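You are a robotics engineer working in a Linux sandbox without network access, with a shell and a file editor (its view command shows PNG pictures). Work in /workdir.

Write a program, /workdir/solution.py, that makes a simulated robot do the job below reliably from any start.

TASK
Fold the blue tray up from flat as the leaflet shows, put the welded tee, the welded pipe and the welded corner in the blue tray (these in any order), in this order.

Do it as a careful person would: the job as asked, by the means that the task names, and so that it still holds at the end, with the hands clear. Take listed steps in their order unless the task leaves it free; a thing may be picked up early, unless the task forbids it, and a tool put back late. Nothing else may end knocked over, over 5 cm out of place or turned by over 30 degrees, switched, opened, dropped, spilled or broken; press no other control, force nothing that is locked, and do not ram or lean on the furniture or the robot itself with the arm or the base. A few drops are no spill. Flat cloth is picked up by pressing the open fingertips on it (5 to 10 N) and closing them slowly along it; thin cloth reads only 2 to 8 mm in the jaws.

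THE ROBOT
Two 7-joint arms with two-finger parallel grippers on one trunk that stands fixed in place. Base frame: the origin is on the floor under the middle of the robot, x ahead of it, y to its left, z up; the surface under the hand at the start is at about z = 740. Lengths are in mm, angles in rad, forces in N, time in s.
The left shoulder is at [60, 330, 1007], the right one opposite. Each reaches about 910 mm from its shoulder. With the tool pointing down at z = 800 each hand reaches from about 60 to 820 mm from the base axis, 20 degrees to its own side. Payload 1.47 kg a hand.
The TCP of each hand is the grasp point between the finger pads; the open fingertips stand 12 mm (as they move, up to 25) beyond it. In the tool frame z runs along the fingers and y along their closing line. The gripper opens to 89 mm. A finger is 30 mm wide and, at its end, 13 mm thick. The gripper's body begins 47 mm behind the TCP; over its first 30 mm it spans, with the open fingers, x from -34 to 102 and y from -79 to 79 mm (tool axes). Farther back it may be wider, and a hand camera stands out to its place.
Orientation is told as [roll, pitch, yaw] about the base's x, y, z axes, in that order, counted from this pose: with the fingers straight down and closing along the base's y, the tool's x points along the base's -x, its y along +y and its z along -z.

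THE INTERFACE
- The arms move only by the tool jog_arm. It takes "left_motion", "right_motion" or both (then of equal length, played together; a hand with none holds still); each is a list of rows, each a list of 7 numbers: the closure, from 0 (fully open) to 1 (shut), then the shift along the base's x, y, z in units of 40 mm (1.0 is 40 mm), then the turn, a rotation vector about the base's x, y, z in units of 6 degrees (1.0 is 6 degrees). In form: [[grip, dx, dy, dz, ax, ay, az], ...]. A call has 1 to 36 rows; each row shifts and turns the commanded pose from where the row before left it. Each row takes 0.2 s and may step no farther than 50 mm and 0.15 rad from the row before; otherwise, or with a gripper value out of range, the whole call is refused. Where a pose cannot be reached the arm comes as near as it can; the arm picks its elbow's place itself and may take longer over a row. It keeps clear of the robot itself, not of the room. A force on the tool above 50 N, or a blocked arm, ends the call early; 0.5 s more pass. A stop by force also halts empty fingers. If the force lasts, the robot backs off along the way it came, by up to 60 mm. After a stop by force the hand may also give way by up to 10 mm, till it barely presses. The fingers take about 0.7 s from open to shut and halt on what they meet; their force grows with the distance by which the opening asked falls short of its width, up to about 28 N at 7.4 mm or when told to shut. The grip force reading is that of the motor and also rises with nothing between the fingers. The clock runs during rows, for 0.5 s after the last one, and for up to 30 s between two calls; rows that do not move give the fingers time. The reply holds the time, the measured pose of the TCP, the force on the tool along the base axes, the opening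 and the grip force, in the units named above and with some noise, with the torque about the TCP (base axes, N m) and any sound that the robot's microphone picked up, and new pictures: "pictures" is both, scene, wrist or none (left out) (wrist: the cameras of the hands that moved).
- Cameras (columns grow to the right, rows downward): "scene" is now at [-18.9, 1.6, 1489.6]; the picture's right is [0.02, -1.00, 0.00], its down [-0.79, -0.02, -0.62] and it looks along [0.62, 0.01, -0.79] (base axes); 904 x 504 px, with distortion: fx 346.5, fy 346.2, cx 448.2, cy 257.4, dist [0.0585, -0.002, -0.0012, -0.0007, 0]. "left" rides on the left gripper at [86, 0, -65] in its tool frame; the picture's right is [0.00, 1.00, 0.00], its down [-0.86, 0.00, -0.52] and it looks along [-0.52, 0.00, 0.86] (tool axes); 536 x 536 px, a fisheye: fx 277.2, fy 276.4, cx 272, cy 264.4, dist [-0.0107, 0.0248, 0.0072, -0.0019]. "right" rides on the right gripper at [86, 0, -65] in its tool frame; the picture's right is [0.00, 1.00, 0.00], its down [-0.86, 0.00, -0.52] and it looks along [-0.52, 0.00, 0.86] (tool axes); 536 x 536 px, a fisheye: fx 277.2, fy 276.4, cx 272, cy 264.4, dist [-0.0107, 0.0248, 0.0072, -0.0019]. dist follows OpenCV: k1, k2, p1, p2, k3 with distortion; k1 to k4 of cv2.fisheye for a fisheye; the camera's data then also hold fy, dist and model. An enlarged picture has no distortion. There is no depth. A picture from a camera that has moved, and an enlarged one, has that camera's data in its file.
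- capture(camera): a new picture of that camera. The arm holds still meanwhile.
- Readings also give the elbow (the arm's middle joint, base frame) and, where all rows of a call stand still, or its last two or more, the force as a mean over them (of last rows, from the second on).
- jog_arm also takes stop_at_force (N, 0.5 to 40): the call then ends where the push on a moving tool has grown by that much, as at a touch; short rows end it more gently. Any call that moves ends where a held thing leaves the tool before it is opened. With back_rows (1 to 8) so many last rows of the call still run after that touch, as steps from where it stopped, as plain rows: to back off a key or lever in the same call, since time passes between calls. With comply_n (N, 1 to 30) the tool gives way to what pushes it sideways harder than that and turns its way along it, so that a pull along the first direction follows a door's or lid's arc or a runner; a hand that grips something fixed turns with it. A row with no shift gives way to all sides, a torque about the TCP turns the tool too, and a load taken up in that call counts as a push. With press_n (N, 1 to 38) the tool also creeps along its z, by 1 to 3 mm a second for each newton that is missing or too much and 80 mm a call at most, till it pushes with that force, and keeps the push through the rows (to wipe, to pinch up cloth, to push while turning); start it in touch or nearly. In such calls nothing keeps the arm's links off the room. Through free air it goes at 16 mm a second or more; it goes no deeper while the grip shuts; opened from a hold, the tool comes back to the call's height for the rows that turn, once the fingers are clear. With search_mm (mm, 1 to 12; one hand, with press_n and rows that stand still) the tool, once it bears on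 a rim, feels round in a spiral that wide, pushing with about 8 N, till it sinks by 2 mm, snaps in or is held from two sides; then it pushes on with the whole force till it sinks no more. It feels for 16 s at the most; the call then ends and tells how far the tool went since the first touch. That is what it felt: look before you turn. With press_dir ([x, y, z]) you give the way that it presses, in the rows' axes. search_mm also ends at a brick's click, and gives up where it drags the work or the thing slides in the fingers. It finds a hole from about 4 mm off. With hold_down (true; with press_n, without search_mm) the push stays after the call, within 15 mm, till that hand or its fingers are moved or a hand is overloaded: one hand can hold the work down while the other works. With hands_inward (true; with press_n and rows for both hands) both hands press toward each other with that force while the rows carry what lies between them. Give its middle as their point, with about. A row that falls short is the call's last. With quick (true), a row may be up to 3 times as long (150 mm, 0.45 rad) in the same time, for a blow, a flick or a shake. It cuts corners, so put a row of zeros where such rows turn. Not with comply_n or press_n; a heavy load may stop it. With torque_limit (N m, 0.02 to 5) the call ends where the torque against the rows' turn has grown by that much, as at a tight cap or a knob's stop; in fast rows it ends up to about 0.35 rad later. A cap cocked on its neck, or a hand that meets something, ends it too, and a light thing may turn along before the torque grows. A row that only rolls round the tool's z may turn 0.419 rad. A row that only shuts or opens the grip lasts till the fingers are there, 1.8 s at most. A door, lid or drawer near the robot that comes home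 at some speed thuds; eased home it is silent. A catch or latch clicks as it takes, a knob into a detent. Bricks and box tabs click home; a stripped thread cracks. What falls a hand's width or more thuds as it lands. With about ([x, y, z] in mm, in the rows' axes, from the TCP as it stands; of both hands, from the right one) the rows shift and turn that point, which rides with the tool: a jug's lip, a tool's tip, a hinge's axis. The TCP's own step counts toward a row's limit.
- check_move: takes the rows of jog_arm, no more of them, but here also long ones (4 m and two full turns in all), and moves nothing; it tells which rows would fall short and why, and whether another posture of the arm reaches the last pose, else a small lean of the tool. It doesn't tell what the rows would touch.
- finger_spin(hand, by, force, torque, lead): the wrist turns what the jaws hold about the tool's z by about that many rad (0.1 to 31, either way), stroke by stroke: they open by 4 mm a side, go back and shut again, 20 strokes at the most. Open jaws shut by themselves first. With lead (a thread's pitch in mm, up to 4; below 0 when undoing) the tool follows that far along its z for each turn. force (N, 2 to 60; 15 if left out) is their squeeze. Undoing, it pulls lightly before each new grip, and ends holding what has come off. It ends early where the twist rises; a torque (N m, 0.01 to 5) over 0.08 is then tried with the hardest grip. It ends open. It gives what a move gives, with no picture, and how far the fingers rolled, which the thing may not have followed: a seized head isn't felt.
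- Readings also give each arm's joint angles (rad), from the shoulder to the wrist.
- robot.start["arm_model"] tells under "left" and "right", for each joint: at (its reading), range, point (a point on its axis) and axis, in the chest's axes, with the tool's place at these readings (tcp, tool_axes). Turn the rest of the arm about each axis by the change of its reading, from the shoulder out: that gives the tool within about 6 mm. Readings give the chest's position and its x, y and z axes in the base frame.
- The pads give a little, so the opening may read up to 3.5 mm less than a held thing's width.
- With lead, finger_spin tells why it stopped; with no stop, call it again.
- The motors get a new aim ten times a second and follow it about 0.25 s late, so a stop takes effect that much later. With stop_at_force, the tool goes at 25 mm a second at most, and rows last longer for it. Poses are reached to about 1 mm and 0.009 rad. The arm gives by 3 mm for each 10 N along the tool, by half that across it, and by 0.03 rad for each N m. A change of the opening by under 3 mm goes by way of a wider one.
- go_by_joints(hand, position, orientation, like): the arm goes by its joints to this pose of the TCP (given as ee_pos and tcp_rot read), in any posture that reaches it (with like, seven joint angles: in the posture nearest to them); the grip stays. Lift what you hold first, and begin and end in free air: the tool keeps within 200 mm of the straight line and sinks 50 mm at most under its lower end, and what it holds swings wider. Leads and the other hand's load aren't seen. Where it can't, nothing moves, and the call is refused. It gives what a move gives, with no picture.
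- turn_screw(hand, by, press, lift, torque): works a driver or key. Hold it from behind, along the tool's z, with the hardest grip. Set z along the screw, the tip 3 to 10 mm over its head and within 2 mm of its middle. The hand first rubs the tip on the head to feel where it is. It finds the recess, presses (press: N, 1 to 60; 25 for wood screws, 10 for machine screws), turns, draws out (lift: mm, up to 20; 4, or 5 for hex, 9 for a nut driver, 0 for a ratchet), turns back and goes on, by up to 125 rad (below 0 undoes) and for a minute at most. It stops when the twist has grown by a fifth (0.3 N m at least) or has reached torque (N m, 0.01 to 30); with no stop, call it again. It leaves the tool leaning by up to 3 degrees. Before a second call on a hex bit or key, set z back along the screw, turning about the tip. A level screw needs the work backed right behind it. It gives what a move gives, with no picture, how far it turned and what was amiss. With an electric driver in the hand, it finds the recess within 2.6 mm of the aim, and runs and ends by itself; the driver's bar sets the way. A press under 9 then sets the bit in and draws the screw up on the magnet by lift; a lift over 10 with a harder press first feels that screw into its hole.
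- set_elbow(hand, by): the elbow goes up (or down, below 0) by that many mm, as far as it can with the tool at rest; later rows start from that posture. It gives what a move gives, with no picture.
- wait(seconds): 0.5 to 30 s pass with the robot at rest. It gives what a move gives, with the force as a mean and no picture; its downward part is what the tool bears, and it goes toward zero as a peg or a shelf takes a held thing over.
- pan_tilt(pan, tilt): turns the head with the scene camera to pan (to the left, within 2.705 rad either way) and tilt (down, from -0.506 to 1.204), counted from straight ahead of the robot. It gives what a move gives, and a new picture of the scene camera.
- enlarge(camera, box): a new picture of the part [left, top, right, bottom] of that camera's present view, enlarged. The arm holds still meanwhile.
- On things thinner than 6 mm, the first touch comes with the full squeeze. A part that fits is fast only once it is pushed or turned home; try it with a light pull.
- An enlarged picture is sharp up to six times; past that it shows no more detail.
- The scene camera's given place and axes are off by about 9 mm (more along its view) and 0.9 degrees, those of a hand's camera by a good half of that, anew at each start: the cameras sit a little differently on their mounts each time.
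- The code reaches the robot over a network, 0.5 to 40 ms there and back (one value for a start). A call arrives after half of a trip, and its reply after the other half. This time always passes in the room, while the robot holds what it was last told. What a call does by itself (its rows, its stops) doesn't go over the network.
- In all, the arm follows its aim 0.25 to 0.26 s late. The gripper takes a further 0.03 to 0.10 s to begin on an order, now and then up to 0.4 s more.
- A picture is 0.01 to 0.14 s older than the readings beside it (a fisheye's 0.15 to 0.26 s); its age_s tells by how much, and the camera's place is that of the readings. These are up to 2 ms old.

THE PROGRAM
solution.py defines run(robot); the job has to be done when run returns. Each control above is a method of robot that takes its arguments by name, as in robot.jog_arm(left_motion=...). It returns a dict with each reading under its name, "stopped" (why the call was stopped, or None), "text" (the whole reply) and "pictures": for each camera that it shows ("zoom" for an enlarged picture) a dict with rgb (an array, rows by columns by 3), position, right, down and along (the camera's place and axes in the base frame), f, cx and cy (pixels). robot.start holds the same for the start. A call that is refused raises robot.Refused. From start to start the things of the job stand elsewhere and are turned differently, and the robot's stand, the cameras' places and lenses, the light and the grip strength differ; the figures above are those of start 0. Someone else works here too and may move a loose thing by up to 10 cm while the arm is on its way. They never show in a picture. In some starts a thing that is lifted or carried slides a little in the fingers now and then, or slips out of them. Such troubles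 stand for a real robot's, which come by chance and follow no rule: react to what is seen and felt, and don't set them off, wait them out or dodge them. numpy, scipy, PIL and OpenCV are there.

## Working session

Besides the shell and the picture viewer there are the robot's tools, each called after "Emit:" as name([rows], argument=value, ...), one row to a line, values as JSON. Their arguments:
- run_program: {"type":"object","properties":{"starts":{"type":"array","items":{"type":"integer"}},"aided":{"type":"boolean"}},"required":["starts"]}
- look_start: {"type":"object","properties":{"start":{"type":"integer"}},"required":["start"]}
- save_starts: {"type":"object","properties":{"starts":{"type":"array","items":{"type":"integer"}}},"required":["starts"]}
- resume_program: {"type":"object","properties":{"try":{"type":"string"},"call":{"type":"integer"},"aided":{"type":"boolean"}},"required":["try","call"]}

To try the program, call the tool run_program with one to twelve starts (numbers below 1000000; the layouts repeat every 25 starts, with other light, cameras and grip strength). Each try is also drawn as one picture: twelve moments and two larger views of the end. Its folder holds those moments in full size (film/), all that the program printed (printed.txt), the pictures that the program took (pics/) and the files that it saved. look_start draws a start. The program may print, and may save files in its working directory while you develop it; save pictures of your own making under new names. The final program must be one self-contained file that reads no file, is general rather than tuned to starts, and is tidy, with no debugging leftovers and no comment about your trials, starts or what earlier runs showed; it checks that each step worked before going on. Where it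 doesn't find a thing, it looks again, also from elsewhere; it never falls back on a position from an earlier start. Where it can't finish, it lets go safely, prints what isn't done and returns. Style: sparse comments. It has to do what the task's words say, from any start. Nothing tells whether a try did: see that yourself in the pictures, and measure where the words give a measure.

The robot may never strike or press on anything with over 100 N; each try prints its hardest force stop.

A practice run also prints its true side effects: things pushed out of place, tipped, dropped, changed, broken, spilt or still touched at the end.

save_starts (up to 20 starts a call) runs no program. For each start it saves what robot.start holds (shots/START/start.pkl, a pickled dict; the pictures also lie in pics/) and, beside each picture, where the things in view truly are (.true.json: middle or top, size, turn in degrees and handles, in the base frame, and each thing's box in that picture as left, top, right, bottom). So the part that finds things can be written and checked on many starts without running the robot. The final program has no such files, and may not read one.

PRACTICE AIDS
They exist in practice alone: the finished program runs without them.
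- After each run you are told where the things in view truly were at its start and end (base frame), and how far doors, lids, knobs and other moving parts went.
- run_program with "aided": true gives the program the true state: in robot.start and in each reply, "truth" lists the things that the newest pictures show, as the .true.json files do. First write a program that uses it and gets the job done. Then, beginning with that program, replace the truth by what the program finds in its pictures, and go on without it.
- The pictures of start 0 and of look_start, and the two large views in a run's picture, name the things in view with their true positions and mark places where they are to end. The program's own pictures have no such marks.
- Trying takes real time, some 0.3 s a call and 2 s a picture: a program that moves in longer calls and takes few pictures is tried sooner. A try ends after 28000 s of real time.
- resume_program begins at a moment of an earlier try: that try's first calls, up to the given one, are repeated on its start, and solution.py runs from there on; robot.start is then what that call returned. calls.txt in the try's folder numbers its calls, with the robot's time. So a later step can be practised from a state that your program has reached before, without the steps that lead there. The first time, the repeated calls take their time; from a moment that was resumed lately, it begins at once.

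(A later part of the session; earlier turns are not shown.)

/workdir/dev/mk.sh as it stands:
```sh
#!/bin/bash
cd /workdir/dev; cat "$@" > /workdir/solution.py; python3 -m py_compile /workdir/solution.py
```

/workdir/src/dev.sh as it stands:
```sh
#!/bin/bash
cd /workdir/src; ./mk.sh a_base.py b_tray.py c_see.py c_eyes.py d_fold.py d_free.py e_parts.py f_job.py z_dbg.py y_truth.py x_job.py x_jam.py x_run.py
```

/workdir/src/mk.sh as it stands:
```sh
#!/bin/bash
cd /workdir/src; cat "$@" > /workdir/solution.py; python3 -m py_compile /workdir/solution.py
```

```bash
cd /workdir; ls; wc -l src/*.py; cat src/x_run.py; cat dev.sh mk.sh
```

```text
__pycache__
dev
pics
runs
shots
solution.py
src
start0
   241 src/a_base.py
   168 src/b_tray.py
    84 src/c_eyes.py
   270 src/c_see.py
   321 src/d_fold.py
   214 src/d_free.py
    83 src/e_parts.py
   194 src/f_job.py
    14 src/ortho.py
    15 src/rec.py
     3 src/resume.py
     2 src/sub.py
    18 src/t1.py
    11 src/t2.py
    11 src/t3.py
    13 src/t_load.py
    18 src/x_click.py
     7 src/x_close.py
    50 src/x_fold.py
    44 src/x_jam.py
    77 src/x_job.py
    31 src/x_run.py
    34 src/x_survey.py
    15 src/y_truth.py
    47 src/z_dbg.py
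  1985 total
PULL, ROUND = 36, 900
LAST = [-99, 0]
def truth_now(eyes):
    TRUTH.pop('leaflet', None); _note(eyes.arms.robot.capture(camera='scene'))
    return true_tray(), true_leaflet() if 'leaflet' in TRUTH else None
def state(t, l): return ' '.join(['T %d %d %d' % (*t.centre[:2], t.yaw)] + ['%s=%.0f' % (k[0], v) for k, v in t.bend.items() if abs(v) > 6] + (['L %d %d %d' % (*l.centre[:2], l.yaw)] + ['%s:%.0f@%.0f' % (n[0][0], p[:, 0].max(), p[:, 1].mean()) for n, p in overlaps(t, l).items()] if l else []))
def WATCH_TUG(g, strength, end=''):
    arms = g.arms; LAST[1] += 1
    if arms.state['clock'] < LAST[0] + 300 and not end: return
    LAST[:] = arms.state['clock'], 0
    t, l = truth_now(g.eyes)
    H = t.local(g.hook.where()); H[1] = abs(H[1]) - SLOT_Y; I = lambda v: np.round(v).astype(int); L = g.leaflet
    print(arms.n, 't=%.0f s%.1f' % (arms.state['clock'], strength), 'H', I(H), I(g.hook.force() @ L.rot), 'dy%.0f' % wrap(g.hook.yaw + 90 * g.slotted - t.yaw, 180), 'F', I((l or L).local(g.fence.where())), I(g.fence.force() @ L.rot), 'e%.0f r%.0f' % (1000 * g.fence.torque()[2] / max(3, norm(g.fence.force())), g.hook.roll), state(t, l), end)
_fs = find_slots
def find_slots(view, tray, end):
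    r = _fs(view, tray, end); t = true_tray()
    return r
def MAIN(robot):
    job = Job(robot); arms = job.arms; home = None
    arms.rest(*HANDS); job.eyes.turn_head(0, 0.9); backs = 0
    for k in range(24):
        job.glance(); tray, l = job.tray, job.table.leaflet; home = home or l
        print('==', arms.n, 't=%.0f' % arms.state['clock'], state(tray, l), '| true', state(*truth_now(job.eyes)))
        topview(job, 'top%02d.png' % k)
        pinched = len(under(tray, l, 3))
        if arms.state['clock'] > 4500 or k == 23: break
        if misplaced(l, home) and backs < 2 and (pinched or not len(under(tray, home))):
            print('put back'); backs += 1; job.attempt(put_back, arms, l, home); continue
        if not pinched: break
        LAST[0] = arms.state['clock'] - 150; backs = 0
        job.attempt(tug, arms, job.eyes, tray, job.table, home)cat: dev.sh: No such file or directory
cat: mk.sh: No such file or directory
```

```bash
cd /workdir; cat src/d_free.py
```

```text
SLOT_X, SLOT_Y = 35.5, 101.5


def under(tray, leaflet, margin=10):
    """The blank's rim points that lie behind the leaflet's foot, or nearly so, in the leaflet's axes."""
    points = leaflet.local(tray.points())
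    return points[(points[:, 0] > -margin) & (np.abs(points[:, 1]) < leaflet.HALF + margin)]


def find_slots(view, tray, end):
    """The blank, moved to where a close view shows the two slots at one end of its floor."""
    grid = np.stack(np.meshgrid(np.arange(-85, 86.0), SLOT_Y * end + np.arange(-40, 41.0), CARD), axis=-1)[:, :, 0]
    tint = cv2.blur(np.nan_to_num(view.read(view.tint, view.project(tray.centre + grid @ tray.rot.T))), (27, 3))
    dip = np.minimum(np.roll(tint, 6, axis=0), np.roll(tint, -6, axis=0)) - tint
    wide = cv2.dilate(dip, np.ones((3, 1)))
    pairs = np.minimum(wide[:, :-71], wide[:, 71:])[8:-8]
    if pairs.max() < 0.15 * np.median(tint):
        raise Trouble('the slots are not to be seen')
    row, column = np.unravel_index(np.argmax(pairs), pairs.shape)
    near, far = (grid[row + 6 + np.argmax(dip[row + 6:row + 11, c]), c] for c in (column, column + 71))
    turned = tray.shifted((0, 0, heading(far - near) / 2))
    return turned.shifted((*(tray.at(*(near + far) / 2) - turned.at(0, SLOT_Y * end, CARD))[:2], 0))


class Edge:
    """A hand that leans outward, told by the middle of its fingertips' lowest edge. Its camera is below or above."""

    def __init__(self, arms, hand, out, lean, width, below=True):
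        self.arms, self.hand, self.grip, self.yaw, self.roll = arms, hand, closure(width), heading(-out), 0
        self.tilt = ry(-lean) @ rz(0 if below else 180) @ DOWN
        self.corner = vec(15 if below else -15, 0, finger_length(self.grip))

    def pose(self, point, drawn_back=0):
        rot = rz(self.yaw) @ rx(self.roll) @ self.tilt
        return point - rot @ (self.corner + UP * drawn_back), rot, self.grip

    def where(self):
        place, rot = self.arms.pose(self.hand)
        return place + rot @ self.corner

    def force(self):
        return self.arms.force(self.hand)

    def torque(self):
        """About the edge's middle, in N m and in level axes that turn with the hand."""
        lever = (self.where() - self.arms.pose(self.hand)[0]) / 1000
        return (self.arms.state[self.hand + '_torque'] - np.cross(lever, self.force())) @ rz(self.yaw)

    def corrected(self, force):
        """The way to an aim that changes the force on the edge by so much."""
        step = -0.8 * self.arms.give(self.hand, force)
        place, rot = self.arms.aim[self.hand]
        return [self.pose(place + rot @ self.corner + step * min(1, 12 / norm(step)))]


def body(pose):
    boxes = [np.stack(np.meshgrid(*(np.linspace(*span, 6) for span in box)), axis=-1) for box in HAND_BODY]
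    return pose[0] + np.reshape(boxes, (-1, 3)) @ pose[1].T


class Tug:
    """One hand holds the leaflet back, the other draws the blank out from under it, by its slots or by friction."""

    def __init__(self, arms, eyes, tray, table, home):
        self.arms, self.eyes, self.tray, self.table, self.home = arms, eyes, tray, table, home
        self.leaflet = table.leaflet
        depths, places, _ = under(tray, self.leaflet).T
        self.pinch = np.average(places, weights=(depths + 10) ** 2)
        facing = tray.rot[:, 1] @ self.leaflet.rot[:, 0]
        self.end, self.slotted = -np.sign(facing), abs(facing) > 0.55
        self.plan()

    def holds(self):
        """Where the blank may be taken, the best place first."""
        if self.slotted:
            return [self.tray.at(0, SLOT_Y * self.end, CARD)]
        spots = [self.leaflet.at(-x, self.pinch + y, CARD) for x in range(130, 260, 10) for y in range(-100, 101, 10)]
        return sorted((spot for spot in spots if self.room(spot) > 15),
                      key=lambda spot: 3 * abs(self.leaflet.local(spot)[1] - self.pinch) - self.room(spot))

    def room(self, spot):
        """How far both fingers can slide away from the leaflet on the blank."""
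        return next(d for d in range(0, 600, 5)
                    if not all(self.tray.covers(spot + self.leaflet.rot @ vec(-d, 40 * s, 0)) for s in SIGNS))

    def post(self, gap=0, height=14):
        """Where the holding hand stands at the leaflet's foot."""
        return self.leaflet.at(-gap, np.clip(self.pinch, -148, 148), height)

    def plan(self):
        arms, back = self.arms, self.leaflet.rot[:, 0]
        out = self.tray.rot[:, 1] * self.end if self.slotted else -back
        for self.spot in self.holds():
            first = nearer_hand(400 * out - self.post())
            for hand in first, OTHER[first]:
                self.hook = Edge(arms, hand, out, 22 if self.slotted else 30, 58)
                self.fence = Edge(arms, OTHER[hand], -back, 35, OPENING, False)
                if (clearance(self.hook.pose(self.spot), body(self.way_in()[-1])) > 18
                        and arms.reaches(self.fence.hand, *self.way_in(), self.fence.pose(self.post(-10)))):
                    return
        raise Trouble('the leaflet is out of reach')

    def way_in(self):
        side = SIDE[self.fence.hand]
        return [(vec(540, 330 * side, 960), rz(100 * side) @ DOWN, 0), *(self.fence.pose(self.post(30, z)) for z in (150, 16))]

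    def aside(self, point):
        return self.hook.pose(point + (0, 110 * SIDE[self.hook.hand], 0), 100)

    def sight(self):
        points = [self.tray.at(s * 50, SLOT_Y * self.end, 0) for s in SIGNS]
        self.tray = find_slots(self.eyes.around(self.hook.hand, points, 45, 1), self.tray, self.end)
        self.spot = self.tray.at(0, SLOT_Y * self.end, CARD)

    def bear(self, seconds, ways):
        """Moves hands that bear on things and lets their forces settle. False if a jolt ended either early."""
        try:
            self.arms.both(ways, step=4)
        except Trouble:
            return False
        if self.arms.call('wait', seconds=seconds)['stopped']:
            self.arms.aim.update({hand: self.arms.pose(hand) for hand in ways})
            return False
        return True

    def take_hold(self):
        """Sets the fingertips down, just inside the slots if it is by them."""
        arms, hook = self.arms, self.hook
        arms.move(self.fence.hand, *self.way_in())
        back = self.leaflet.rot[:, 0] * np.clip(self.leaflet.local(self.home.at(0, self.pinch, 0))[0], -15, 30)
        self.leaflet, self.tray, self.spot = self.leaflet.shifted(back), self.tray.shifted(back), self.spot + back
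        arms.move(self.fence.hand, self.fence.pose(self.post()), step=8)
        arms.move(hook.hand, self.aside(self.spot), hook.pose(self.spot, 40))
        arms.settle(*HANDS)
        way = [hook.pose(self.spot - arms.give(hook.hand, UP * 10))]
        if self.slotted:
            self.sight()
            for _ in range(2):
                out = self.tray.rot[:, 1] * self.end
                hook.yaw = heading(-out)
                arms.move(hook.hand, hook.pose(self.spot - out * 10 + UP * 14), step=20)
                self.sight()
            way = [hook.pose(self.spot + out * d - arms.give(hook.hand, UP * force - out * pull))
                   for d, force, pull in ((-7, 0, 0), (-7, 7, 0), (2, 9, 3))]
        self.bear(0.5, {hook.hand: way})

    def draw(self):
        """Pulls as square to the leaflet as a line between the holding fingers allows, while the blank swings round."""
        arms, hook, fence, axes = self.arms, self.hook, self.fence, self.leaflet.rot
        start = taut = hook.where()
        began, first_yaw, strength = arms.state['clock'], hook.yaw, 0.5
        room = 80 if self.slotted else self.room(self.spot) + 6
        while (arms.state['clock'] < began + ROUND and norm(hook.where() - taut) < 40 and abs(hook.yaw - first_yaw) < 16
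               and (start - hook.where()) @ axes[:, 0] < room and self.table.margin(hook.where()) > 10):
            (pull, lateral, press), held = hook.force() @ axes, max(0, -fence.force() @ axes[:, 0])
            if held > 10 * strength:
                taut = hook.where()
            pull_to = pull + np.clip(strength * (PULL if self.slotted else 29) - pull, -12, 8)
            press_to = 11 + 0.4 * pull_to if self.slotted else min(34, 22 + pull_to)
            span, across, _ = (self.post() - hook.where()) @ axes
            lateral_to = pull_to * (across - np.clip(across, -25, 25)) / span
            if abs(self.leaflet.local(hook.where())[1] - self.pinch) < 25:
                lateral_to = np.clip(lateral, -3, 3)
            change = vec(pull_to - pull, np.clip(lateral_to - lateral, -6, 6), press_to - press)
            roll, _, twist = np.clip(1.7 * hook.torque(), -1.5, 1.5)
            hook.yaw, hook.roll = hook.yaw + twist * self.slotted, np.clip(hook.roll + roll, -4, 4)
            calm = self.bear(1 if norm(change) > 5 else 5 if norm(change) > 2.5 else 15, {
                fence.hand: [fence.pose(self.post() - arms.give(fence.hand, axes @ vec(-0.6, 0, 0.55) * held))],
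                hook.hand: hook.corrected(axes @ change)})
            strength = min(1, strength + 0.15) if calm else max(0.4, strength - 0.2)
            WATCH_TUG(self, strength)
        WATCH_TUG(self, strength, 'end slack %.0f run %.0f/%d edge %.0f' % (norm(hook.where() - taut), (start - hook.where()) @ axes[:, 0], room, self.table.margin(hook.where())))

    def let_go(self):
        arms, hook, fence = self.arms, self.hook, self.fence
        for _ in range(3):
            self.bear(0.5, {edge.hand: edge.corrected(UP * 2 - edge.force()) for edge in (hook, fence)})
        arms.both({edge.hand: [edge.pose(edge.where() + UP * 5, 25)] for edge in (hook, fence)}, step=10)
        hook.yaw = self.leaflet.yaw + np.clip(hook.yaw - self.leaflet.yaw, -45, 45)
        arms.move(hook.hand, self.aside(hook.where() + (20, 0, 0)))
        arms.move(fence.hand, *self.way_in()[1::-1])


def tug(arms, eyes, tray, table, home):
    hands = Tug(arms, eyes, tray, table, home)
    hands.take_hold()
    hands.draw()
    hands.let_go()


def misplaced(leaflet, home):
    middles = [thing.at(Leaflet.DEPTH / 2, 0, 0) for thing in (leaflet, home)]
    return norm(middles[0] - middles[1]) > 30 or abs(leaflet.yaw - home.yaw) > 12


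def put_back(arms, leaflet, home):
    """Slides the leaflet, held lightly between its board's side edges."""
    edges = {hand: Edge(arms, hand, -leaflet.rot[:, 0], 45, 0, False) for hand in HANDS}

    def poses(hand, easel, *spots):
        edges[hand].yaw = easel.yaw
        return [edges[hand].pose(easel.at(x, (Leaflet.HALF + 13 + gap) * SIDE[hand], z)) for x, gap, z in spots]

    for hand, side in SIDE.items():
        arms.move(hand, (vec(540, 330 * side, 960), rz(100 * side) @ DOWN, 1), *poses(hand, leaflet, (-30, 30, 120), (20, 30, 50)))
    arms.settle(*HANDS)
    arms.both({hand: poses(hand, leaflet, (20, 25, 14), (20, -6, 14)) for hand in HANDS}, step=6)
    count = int(norm((home.pose() - leaflet.pose()) * (1, 1, 4)) / 6) + 2
    easels = [leaflet.moved(*pose) for pose in np.linspace(leaflet.pose(), home.pose(), count)]
    arms.both({hand: [poses(hand, easel, (20, -6, 14))[0] for easel in easels] + STILL * 2 for hand in HANDS})
    arms.both({hand: poses(hand, home, (20, 15, 16)) for hand in HANDS}, step=4)
    arms.both({hand: poses(hand, home, (20, 25, 60), (-50, 30, 130)) for hand in HANDS})
```

```bash
cd /workdir; cat src/f_job.py
```

```text
# Half sizes of the rectangles round the blank that have to be free of parts while it is slid and while it is folded.
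SLIDING_ROOM = ((170, 205), (105, 320), (210, 110))
FOLDING_ROOM = ((175, 205), (100, 370), (210, 110))


class Job:
    def __init__(self, robot):
        self.arms = Arms(robot)
        self.eyes = Eyes(self.arms)
        self.tray = self.table = None
        self.parts, self.inside = [], []
        self.locked = set()

    def look(self):
        self.arms.rest(*HANDS)
        self.tray = self.eyes.measure(self.tray)

    def glance(self):
        """Finds the flat blank, the table and the leaflet in pictures of one moment."""
        self.arms.rest(*HANDS)
        self.tray = self.eyes.calibrate(self.eyes.search(Tray(0, 0, 0)), roving=())
        self.table = Table(self.eyes.wide())

    def survey(self):
        """Finds the table, the leaflet and the parts that are not in the tray."""
        self.look()
        self.table = Table(self.eyes.wide())
        missing = [name for name in PRISMS if all(name != part.name for part in self.inside)]
        self.parts = self.eyes.find_parts(self.table, self.things(), missing)

    def things(self, *parts):
        return [self.tray, *parts] + ([self.table.leaflet] if self.table.leaflet else [])

    def attempt(self, step, *args):
        """Runs a step. If it goes wrong, the fingers let go and the hands rise."""
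        try:
            step(*args)
            return True
        except Trouble as trouble:
            print(f'{step.__name__}: {trouble}')
            self.arms.withdraw()
            return False

    def stations(self):
        """The poses through which the blank slides to where both hands can work on it."""
        front = self.table.front(40)
        x = front + 170 if front < 345 else min(front + 110, max(500, front + 85))
        goal, now = vec(max(x, 470), 40, 0), self.tray.pose()
        count = int(max(abs(now[2]) / 12, norm(goal[:2] - now[:2]) / 40)) + 1
        return np.linspace(now, goal, count + 1)

    def in_the_way(self, place, stations, margin=0):
        rooms = [(station, SLIDING_ROOM) for station in stations] + [(stations[-1], FOLDING_ROOM)]
        return any(np.all(np.abs(Thing(*station).local(place)[:2]) < vec(*half) + margin)
                   for station, halves in rooms for half in halves)

    def parking_place(self, hand, part, stations):
        """The nearest free place out of the blank's way, else one from where the other hand can take the part on."""
        others = cloud(self.things(*[p for p in self.parts if p.name != part.name]))
        places = [place for place in (vec(x, y, TABLE) for x in range(360, 720, 20) for y in range(-610, 611, 20))
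                  if self.table.margin(place) > 55 and 330 < norm(place - shoulder(hand)) < 630
                  and norm((others - place)[:, :2]).min() > 65]
        places = ([place for place in places if not self.in_the_way(place, stations, 15)]
                  or [place for place in places if place[1] * SIDE[hand] < -25])
        if not places:
            raise Trouble(f'no room to put the {part.name} aside')
        place = min(places, key=lambda place: norm(place - part.centre))
        swing = heading(place - shoulder(hand)) - heading(part.centre - shoulder(hand))
        return part.moved(*place[:2], part.yaw + swing)

    def shift_part(self, part, stations=None):
        """Puts a part in the tray, or aside if the blank has stations to pass or the part is too far off for that."""
        hand, others = nearer_hand(part.centre), [p for p in self.parts if p is not part]
        hover(self.arms, hand, part.centre, 130, self.things(*self.parts))
        views = [self.eyes.around(hand, [part.centre], 75, 0.8)]
        part = max(climb(part, views, (4, 2, 1, 0.5)), read_part([part.name], part.centre, views),
                   key=lambda p: likeness(p, views))
        if coverage(part, views) < 0.7:
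            raise Trouble(f'the {part.name} is not where it was')
        grasp = plan_grasp(self.arms, hand, part, self.things(*others))
        aside = stations is not None or grasp.lean
        if aside:
            goal = self.parking_place(hand, part, self.stations()[-1:] if stations is None else stations)
        else:
            goal = goal_in_tray(hand, grasp, self.tray, self.inside)
        pick(self.arms, hand, grasp)
        bring(self.arms, hand, grasp, goal, 0 if aside else CARD)
        if not aside:
            self.inside.append(goal)

    def place_blank(self):
        for _ in range(12):
            self.survey()
            stations = self.stations()
            blocking = [part for part in self.parts if self.in_the_way(part.centre, stations)]
            if blocking:
                self.attempt(self.shift_part, min(blocking, key=lambda part: part.centre[0]), stations)
            elif np.any(np.abs(stations[-1] - stations[0]) > (8, 20, 4)):
                self.attempt(carry, self.arms, self.tray, stations[1:])
                self.tray = self.tray.moved(*stations[-1])
            else:
                return
        raise GiveUp('the blank could not be slid to a place to fold it')

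    def close_end(self, hand):
        arms, tray, end, other = self.arms, self.tray, SIDE[hand], OTHER[hand]
        (hold_end if -end in self.locked else brace_ears)(arms, tray, other)
        clicks = arms.clicks
        pinched = (pinch_end if tray.bend['outer', end] > 80 else roll_end)(arms, tray, hand)
        let_go(arms, other)
        if pinched:
            press_home(arms, tray, hand)
        if arms.clicks > clicks:
            self.locked.add(end)
        leave_end(arms, hand)

    def next_fold(self, tried):
        """The step that the tray needs next, with its arguments, and the bends that it should leave."""
        bend, given = self.tray.bend, (self.arms, self.tray)
        self.locked = {end for end in self.locked if bend['outer', end] > 80}
        ends = [((self.close_end, hand), {(name, end): 90 for name in ('outer', 'strip', 'inner')}, end)
                for hand, end in SIDE.items() if end not in self.locked]
        for step, expected, end in ends:
            if bend['outer', end] > 25:
                return step, expected
        if not self.locked:
            if min(bend['wall', s] for s in SIGNS) < 6:
                return (prise_walls, *given, tried[prise_walls]), {('wall', s): 11 for s in SIGNS}
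            for hand, side in SIDE.items():
                if bend['wall', side] < 65:
                    return (raise_wall, *given, hand), {('wall', side): 82}
        for hand, end in SIDE.items():
            sides = [s for s in (-1, 1) if bend['ear', s, end] < (84 if tried[fold_ears] < 6 else 70)]
            if sides:
                return (fold_ears, *given, hand, sides), {('ear', s, end): 90 for s in sides}
        if not self.locked:
            if min(self.tray.flap(e) for e in SIGNS) < 7:
                return (prise_flaps, *given, tried[prise_flaps]), {('inner', e): 13 for e in SIGNS}
            if min(bend['wall', s] for s in SIGNS) < 79.5 and tried[tuck_walls] < 2:
                return (tuck_walls, *given, 'left', SIGNS), {('wall', s): 82 for s in SIGNS}
        return ends[0][:2] if ends else (None, None)

    def fold(self):
        tried = Counter()
        while True:
            step, expected = self.next_fold(tried)
            if not step:
                return
            tried[step[0]] += 1
            if tried[step[0]] > 8:
                raise GiveUp(f'{step[0].__name__} failed again and again')
            if self.attempt(*step):
                self.tray = self.tray.bent(expected)
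            self.look()

    def check_inside(self):
        """Looks down into the tray and notes which parts lie there."""
        hover(self.arms, 'left', self.tray.at(40, 0, 0), 190, self.things())
        view = self.eyes.around('left', self.tray.solids(), 10, 0.8)
        self.inside = read_contents(self.tray, view, self.inside)

    def fill(self):
        for _ in range(12):
            self.survey()
            if self.parts:
                if self.attempt(self.shift_part, min(self.parts, key=lambda part: part.centre[0])):
                    continue
            self.attempt(self.check_inside)
            if len(self.inside) == len(PRISMS):
                return
        raise GiveUp('not all parts were found and moved')

    def work(self):
        self.arms.rest(*HANDS)
        self.eyes.turn_head(0, 0.9)
        self.tray = self.eyes.calibrate(self.eyes.search(Tray(0, 0, 0)))
        self.place_blank()
        self.tray = self.eyes.calibrate(self.tray)
        self.fold()
        self.fill()


def run(robot):
    job = Job(robot)
    try:
        job.work()
    except (GiveUp, Trouble, robot.Refused) as reason:
        job.arms.withdraw()
        left = ['folding the tray'] * (len(job.locked) < 2)
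        left += [f'the {name}' for name in PRISMS if all(name != part.name for part in job.inside)]
        print(f'Not done: {", ".join(left)} ({reason}).')
    job.arms.rest(*HANDS)
```

```bash
cd /workdir/src; ls -a . ../dev; cat dev.sh mk.sh; cat z_dbg.py y_truth.py x_jam.py; ls ../runs | tail -8
```

```text
.:
.
..
a_base.py
b_tray.py
c_eyes.py
c_see.py
d_fold.py
d_free.py
dev.sh
e_parts.py
f_job.py
mk.sh
ortho.py
rec.py
resume.py
sub.py
t1.py
t2.py
t3.py
t_load.py
x_click.py
x_close.py
x_fold.py
x_jam.py
x_job.py
x_run.py
x_survey.py
y_truth.py
z_dbg.py

../dev:
.
..
arms.py
clear.py
d_free_081.py
d_free_087.py
d_free_089.py
d_free_090.py
d_free_pin.py
e1.py
e10.py
e11.py
e12.py
e13.py
e14.py
e15.py
e16.py
e17.py
e18.py
e19.py
e2.py
e20.py
e21.py
e3.py
e4.py
e5.py
e6.py
e7.py
e8.py
e9.py
ends.py
kin.py
lib0.py
mk.sh
mock.py
mont.py
pair.py
sol_063.py
sol_074.py
sol_first_full.py
sol_fold_ok.py
steps.py
top.py
tops.py
x_run_081.py
#!/bin/bash
cd /workdir/src; ./mk.sh a_base.py b_tray.py c_see.py c_eyes.py d_fold.py d_free.py e_parts.py f_job.py z_dbg.py y_truth.py x_job.py x_jam.py x_run.py
#!/bin/bash
cd /workdir/src; cat "$@" > /workdir/solution.py; python3 -m py_compile /workdir/solution.py


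import pickle as _pk, time as _time
np.set_printoptions(precision=1, suppress=True, linewidth=200)
TRUTH = {}
_LOG = open('log.txt', 'w', buffering=1); _print = print
def print(*a, **k): _print(*a, **k, file=_LOG)
RECORD = []
_init = Arms.__init__
def _init2(self, robot):
    _init(self, robot)
    if 'arm_model' not in self.state: self.state['arm_model'] = _ARM
    _note(robot.start)
Arms.__init__ = _init2
def _note(r):
    for t in r.get('truth', []) or []: TRUTH[t['name'].replace('blue tray ', '')] = t
_call = Arms.call
def _call2(self, control, **a):
    r = _call(self, control, **a); _note(r); self.n = getattr(self, 'n', 0) + 1
    if r.get('stopped') and 'as much as was asked' not in r['stopped'] and 'left the tool' not in r['stopped']: print('STOP' if 'passed its limit' in r['stopped'] else r['stopped'][:100], end=' ')
    if 'left_ee_pos' in r:
        for l in r['text'].split('\n'):
            if l and not l.startswith(('left_', 'right_', 'clock', 'chest', 'head', 'left joints', 'right joints', 'stopped', 'stops so far')): print('  >', self.n, l[:200])
    return r
Arms.call = _call2
def record(tag, arms, pics):
    pics = {k: {**v, 'rgb': cv2.imencode('.png', v['rgb'])[1]} for k, v in pics.items()}
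    _pk.dump(dict(tag=tag, n=arms.n, pics=pics, truth=dict(TRUTH), state={k: v for k, v in arms.state.items() if k not in ('pictures', 'truth')}), open('rec.pkl', 'ab'))
_BOXES=[((-29,29),(-50,50),(-100,-47)),((-38,38),(-50,50),(-215,-100)),((-8,8),(-81,81),(-100,-36)),((68,104),(-16,16),(-104,-60)),((25,70),(-6,6),(-130,-90)),((-67,-30),(-22,22),(-145,-95)),((-15,15),(-14,14),(-47,24.5))]
_B=np.array(_BOXES,float)
_P=np.vstack([np.array(np.meshgrid(*[np.linspace(a,b,max(2,int((b-a)/12)+1)) for a,b in bx])).reshape(3,-1).T for bx in _BOXES])
def _gap(a,b):
    X=((_P@a[1].T+a[0])-b[0])@b[1]
    d=np.maximum(np.maximum(_B[None,:,:,0]-X[:,None],X[:,None]-_B[None,:,:,1]),0)
    return np.linalg.norm(d,axis=2).min()
_both=Arms.both
def _both2(s,ways,step=40,swing=.14,**kw):
    p={h:list(s.aim[h]) for h in HANDS}; m={h:s.rows(h,w,step,swing)[0] for h,w in ways.items()}; worst=1e9
    for i in range(max(len(v) for v in m.values())):
        for h,v in m.items():
            if i<len(v): p[h]=[p[h][0]+40*np.array(v[i][1:4]),turn(np.radians(6*np.array(v[i][4:])))@p[h][1]]
        if np.linalg.norm(p['left'][0]-p['right'][0])<330: worst=min(worst,_gap(p['left'],p['right']))
    if worst<12: print('   !! hand gap %.0f at'%worst,getattr(s,'n',0))
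    if worst<3: raise RuntimeError('hands would meet')
    return _both(s,ways,step,swing,**kw)
Arms.both=_both2
_ARM={'left': {'at': [0.68644, -0.26372, -0.24016, 1.9998, -0.06301, 1.39853, -2.67629], 'range': [[-3.05433, 3.05433], [-2.02458, 2.05949], [-3.05433, 3.05433], [-0.05236, 3.15905], [-3.05433, 3.05433], [-1.65806, 3.10669], [-3.05433, 3.05433]], 'point': [[60.0, 330.0, 0.0], [60.0, 330.0, 0.0], [0.9, 378.4, 282.9], [46.9, 356.8, 296.2], [362.6, 204.0, 313.6], [362.6, 204.0, 313.6], [430.5, 169.9, 216.6]], 'axis': [[0.0, 0.0, -1.0], [0.6337, 0.7736, 0.0], [0.2016, -0.1651, -0.9654], [0.4379, 0.8969, -0.062], [-0.8806, 0.4418, 0.1715], [0.4484, 0.8938, 0.0], [0.0, -0.0001, 1.0]], 'slides': [False, False, False, False, False, False, False], 'tcp': [430.5, 169.9, 66.8], 'tool_axes': [[-1.0, -0.0004, 0.0], [-0.0004, 1.0, 0.0001], [0.0, 0.0001, -1.0]]}, 'right': {'at': [1.4872, -0.42883, -0.88855, 2.05792, -0.3365, 1.37427, -2.4281], 'range': [[-3.05433, 3.05433], [-2.02458, 2.05949], [-3.05433, 3.05433], [-0.05236, 3.15905], [-3.05433, 3.05433], [-1.65806, 3.10669], [-3.05433, 3.05433]], 'point': [[60.0, -330.0, 0.0], [60.0, -330.0, 0.0], [49.8, -451.4, 266.5], [92.9, -424.8, 280.2], [374.5, -215.1, 285.6], [374.5, -215.1, 285.6], [432.2, -165.4, 188.7]], 'axis': [[0.0, 0.0, 1.0], [-0.9965, 0.0835, 0.0], [-0.0347, -0.4144, 0.9094], [-0.5693, 0.7561, 0.3228], [0.7421, 0.6416, -0.194], [-0.6542, 0.7563, -0.0012], [0.0017, -0.0001, -1.0]], 'slides': [False, False, False, False, False, False, False], 'tcp': [432.4, -165.4, 38.9], 'tool_axes': [[-1.0, 0.0003, -0.0017], [0.0003, 1.0, -0.0001], [0.0017, -0.0001, -1.0]]}}


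def true_tray(T=None):
    T = T or TRUTH
    b = T['blue tray']; t = Tray(*b['centre'][:2], wrap(b['yaw'] - 90, 180))
    for n, v in T.items():
        if 'now' not in v or not n.startswith(('left', 'right', 'front', 'back')): continue
        e = 1 if n.startswith('left') else -1; s = 1 if 'back' in n else -1
        if abs(wrap(b['yaw'] + 90 - t.yaw)) > 90: e, s = -e, -s
        k = ('ear', s, e) if 'ear' in n else ('outer', e) if 'outer' in n else ('inner', e) if 'inner' in n else ('strip', e) if 'top' in n else ('wall', s)
        t.bend[k] = v['now']
    return t
def show(t):
    b = t.bend
    return '%.1f %.1f %.1f W %.0f %.0f E+ %.0f %.0f E- %.0f %.0f F+ %.0f %.0f %.0f F- %.0f %.0f %.0f' % (*t.centre[:2], t.yaw, b['wall', 1], b['wall', -1], b['ear', 1, 1], b['ear', -1, 1], b['ear', 1, -1], b['ear', -1, -1], *[b[n, e] for e in SIGNS for n in ('outer', 'strip', 'inner')])

def rel(arms, tag='', cams=('scene',)):
    for c in cams: arms.call('capture', camera=c)
    t = true_tray(); L = TRUTH.pop('leaflet', None)
    print(arms.n, tag, 't=%.0f' % arms.state['clock'], *['%s %s %s' % (h[0], arms.pose(h)[0] - (0, 0, 740), arms.force(h)) for h in HANDS],
          '| T %d %d %d' % (*t.centre[:2], t.yaw), *[''.join(map(str, k)) + '=%.0f' % v for k, v in t.bend.items() if abs(v) > 3], (L['centre'], L['yaw']) if L else '')
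    return t
def topview(job, name, x0=950, x1=330, y0=420, y1=-420, k=1.2):
    v = job.eyes.zoom('scene', np.array([(x, y, TABLE) for x in (x0, x1) for y in (y0, y1)]))
    X, Y = np.meshgrid(np.arange(x0, x1, -k), np.arange(y0, y1, -k), indexing='ij')
    uv = v.project(np.stack([X, Y, X * 0 + 742], -1)).astype('f4')
    cv2.imwrite(name, cv2.remap(v.picture['rgb'], uv[..., 0], uv[..., 1], cv2.INTER_CUBIC)[..., ::-1])
def poker(hand, point, way, lean, force=0, lift=0, arms=None):
    """closed fingers; the leading bottom edge at point; way = horizontal push direction"""
    yaw = wrist_yaw(hand, point, heading(way) + 90)
    rot = turn(np.cross(UP, way) * -np.radians(lean)) @ rz(yaw) @ DOWN
    corner = vec(15 * np.sign(rot[:, 0] @ way), 0, 24.5)
    place = point - rot @ corner
    if arms: place = place - arms.give(hand, -way * force + UP * lift)
    return place, rot, 1
def clip(poly, axis, sign, bound):
    out = []
    for a, b in zip(poly, np.roll(poly, -1, axis=0)):
        da, db = sign * (a[axis] - bound), sign * (b[axis] - bound)
        if da >= 0: out.append(a)
        if da * db < 0: out.append(a + (b - a) * da / (da - db))
    return np.array(out).reshape(-1, 2)
def overlaps(t, l):
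    res = {}
    for n, s in zip(t.panels(), t.solids()):
        p = l.local(s)[:, :2]
        for axis, sign, bound in ((0, 1, 0), (1, 1, -l.HALF), (1, -1, l.HALF)): p = clip(p, axis, sign, bound) if len(p) else p
        if len(p): res[n] = p
    return res
def true_leaflet():
    t = TRUTH['leaflet']; yaw = wrap(t['yaw'] + 90, 180)
    return Leaflet(*(vec(*t['centre']) - rz(yaw) @ vec(94, 0, 0))[:2], yaw)
def rel(arms, tag='', cams=('scene',)):
    for c in cams: arms.call('capture', camera=c)
    t = true_tray(); l = true_leaflet() if 'leaflet' in TRUTH else None
    print(arms.n, tag, 't=%.0f' % arms.state['clock'], *['%s %s %s' % (h[0], arms.pose(h)[0] - (0, 0, 740), np.round(arms.force(h)).astype(int)) for h in HANDS],
          '| T %d %d %d' % (*t.centre[:2], t.yaw), *[''.join(map(str, k)) + '=%.0f' % v for k, v in t.bend.items() if abs(v) > 4],
          *(['L %d %d %d |' % (*l.centre[:2], l.yaw)] + ['%s:%.0f' % (''.join(map(str, n))[:1] + ''.join(map(str, n[1:])), p[:, 0].max()) for n, p in overlaps(t, l).items()] if l else []))
    return t, l
089_start0
089_start22
089_start8
089_start9
090_start18
090_start19
090_start22
090_start9
```

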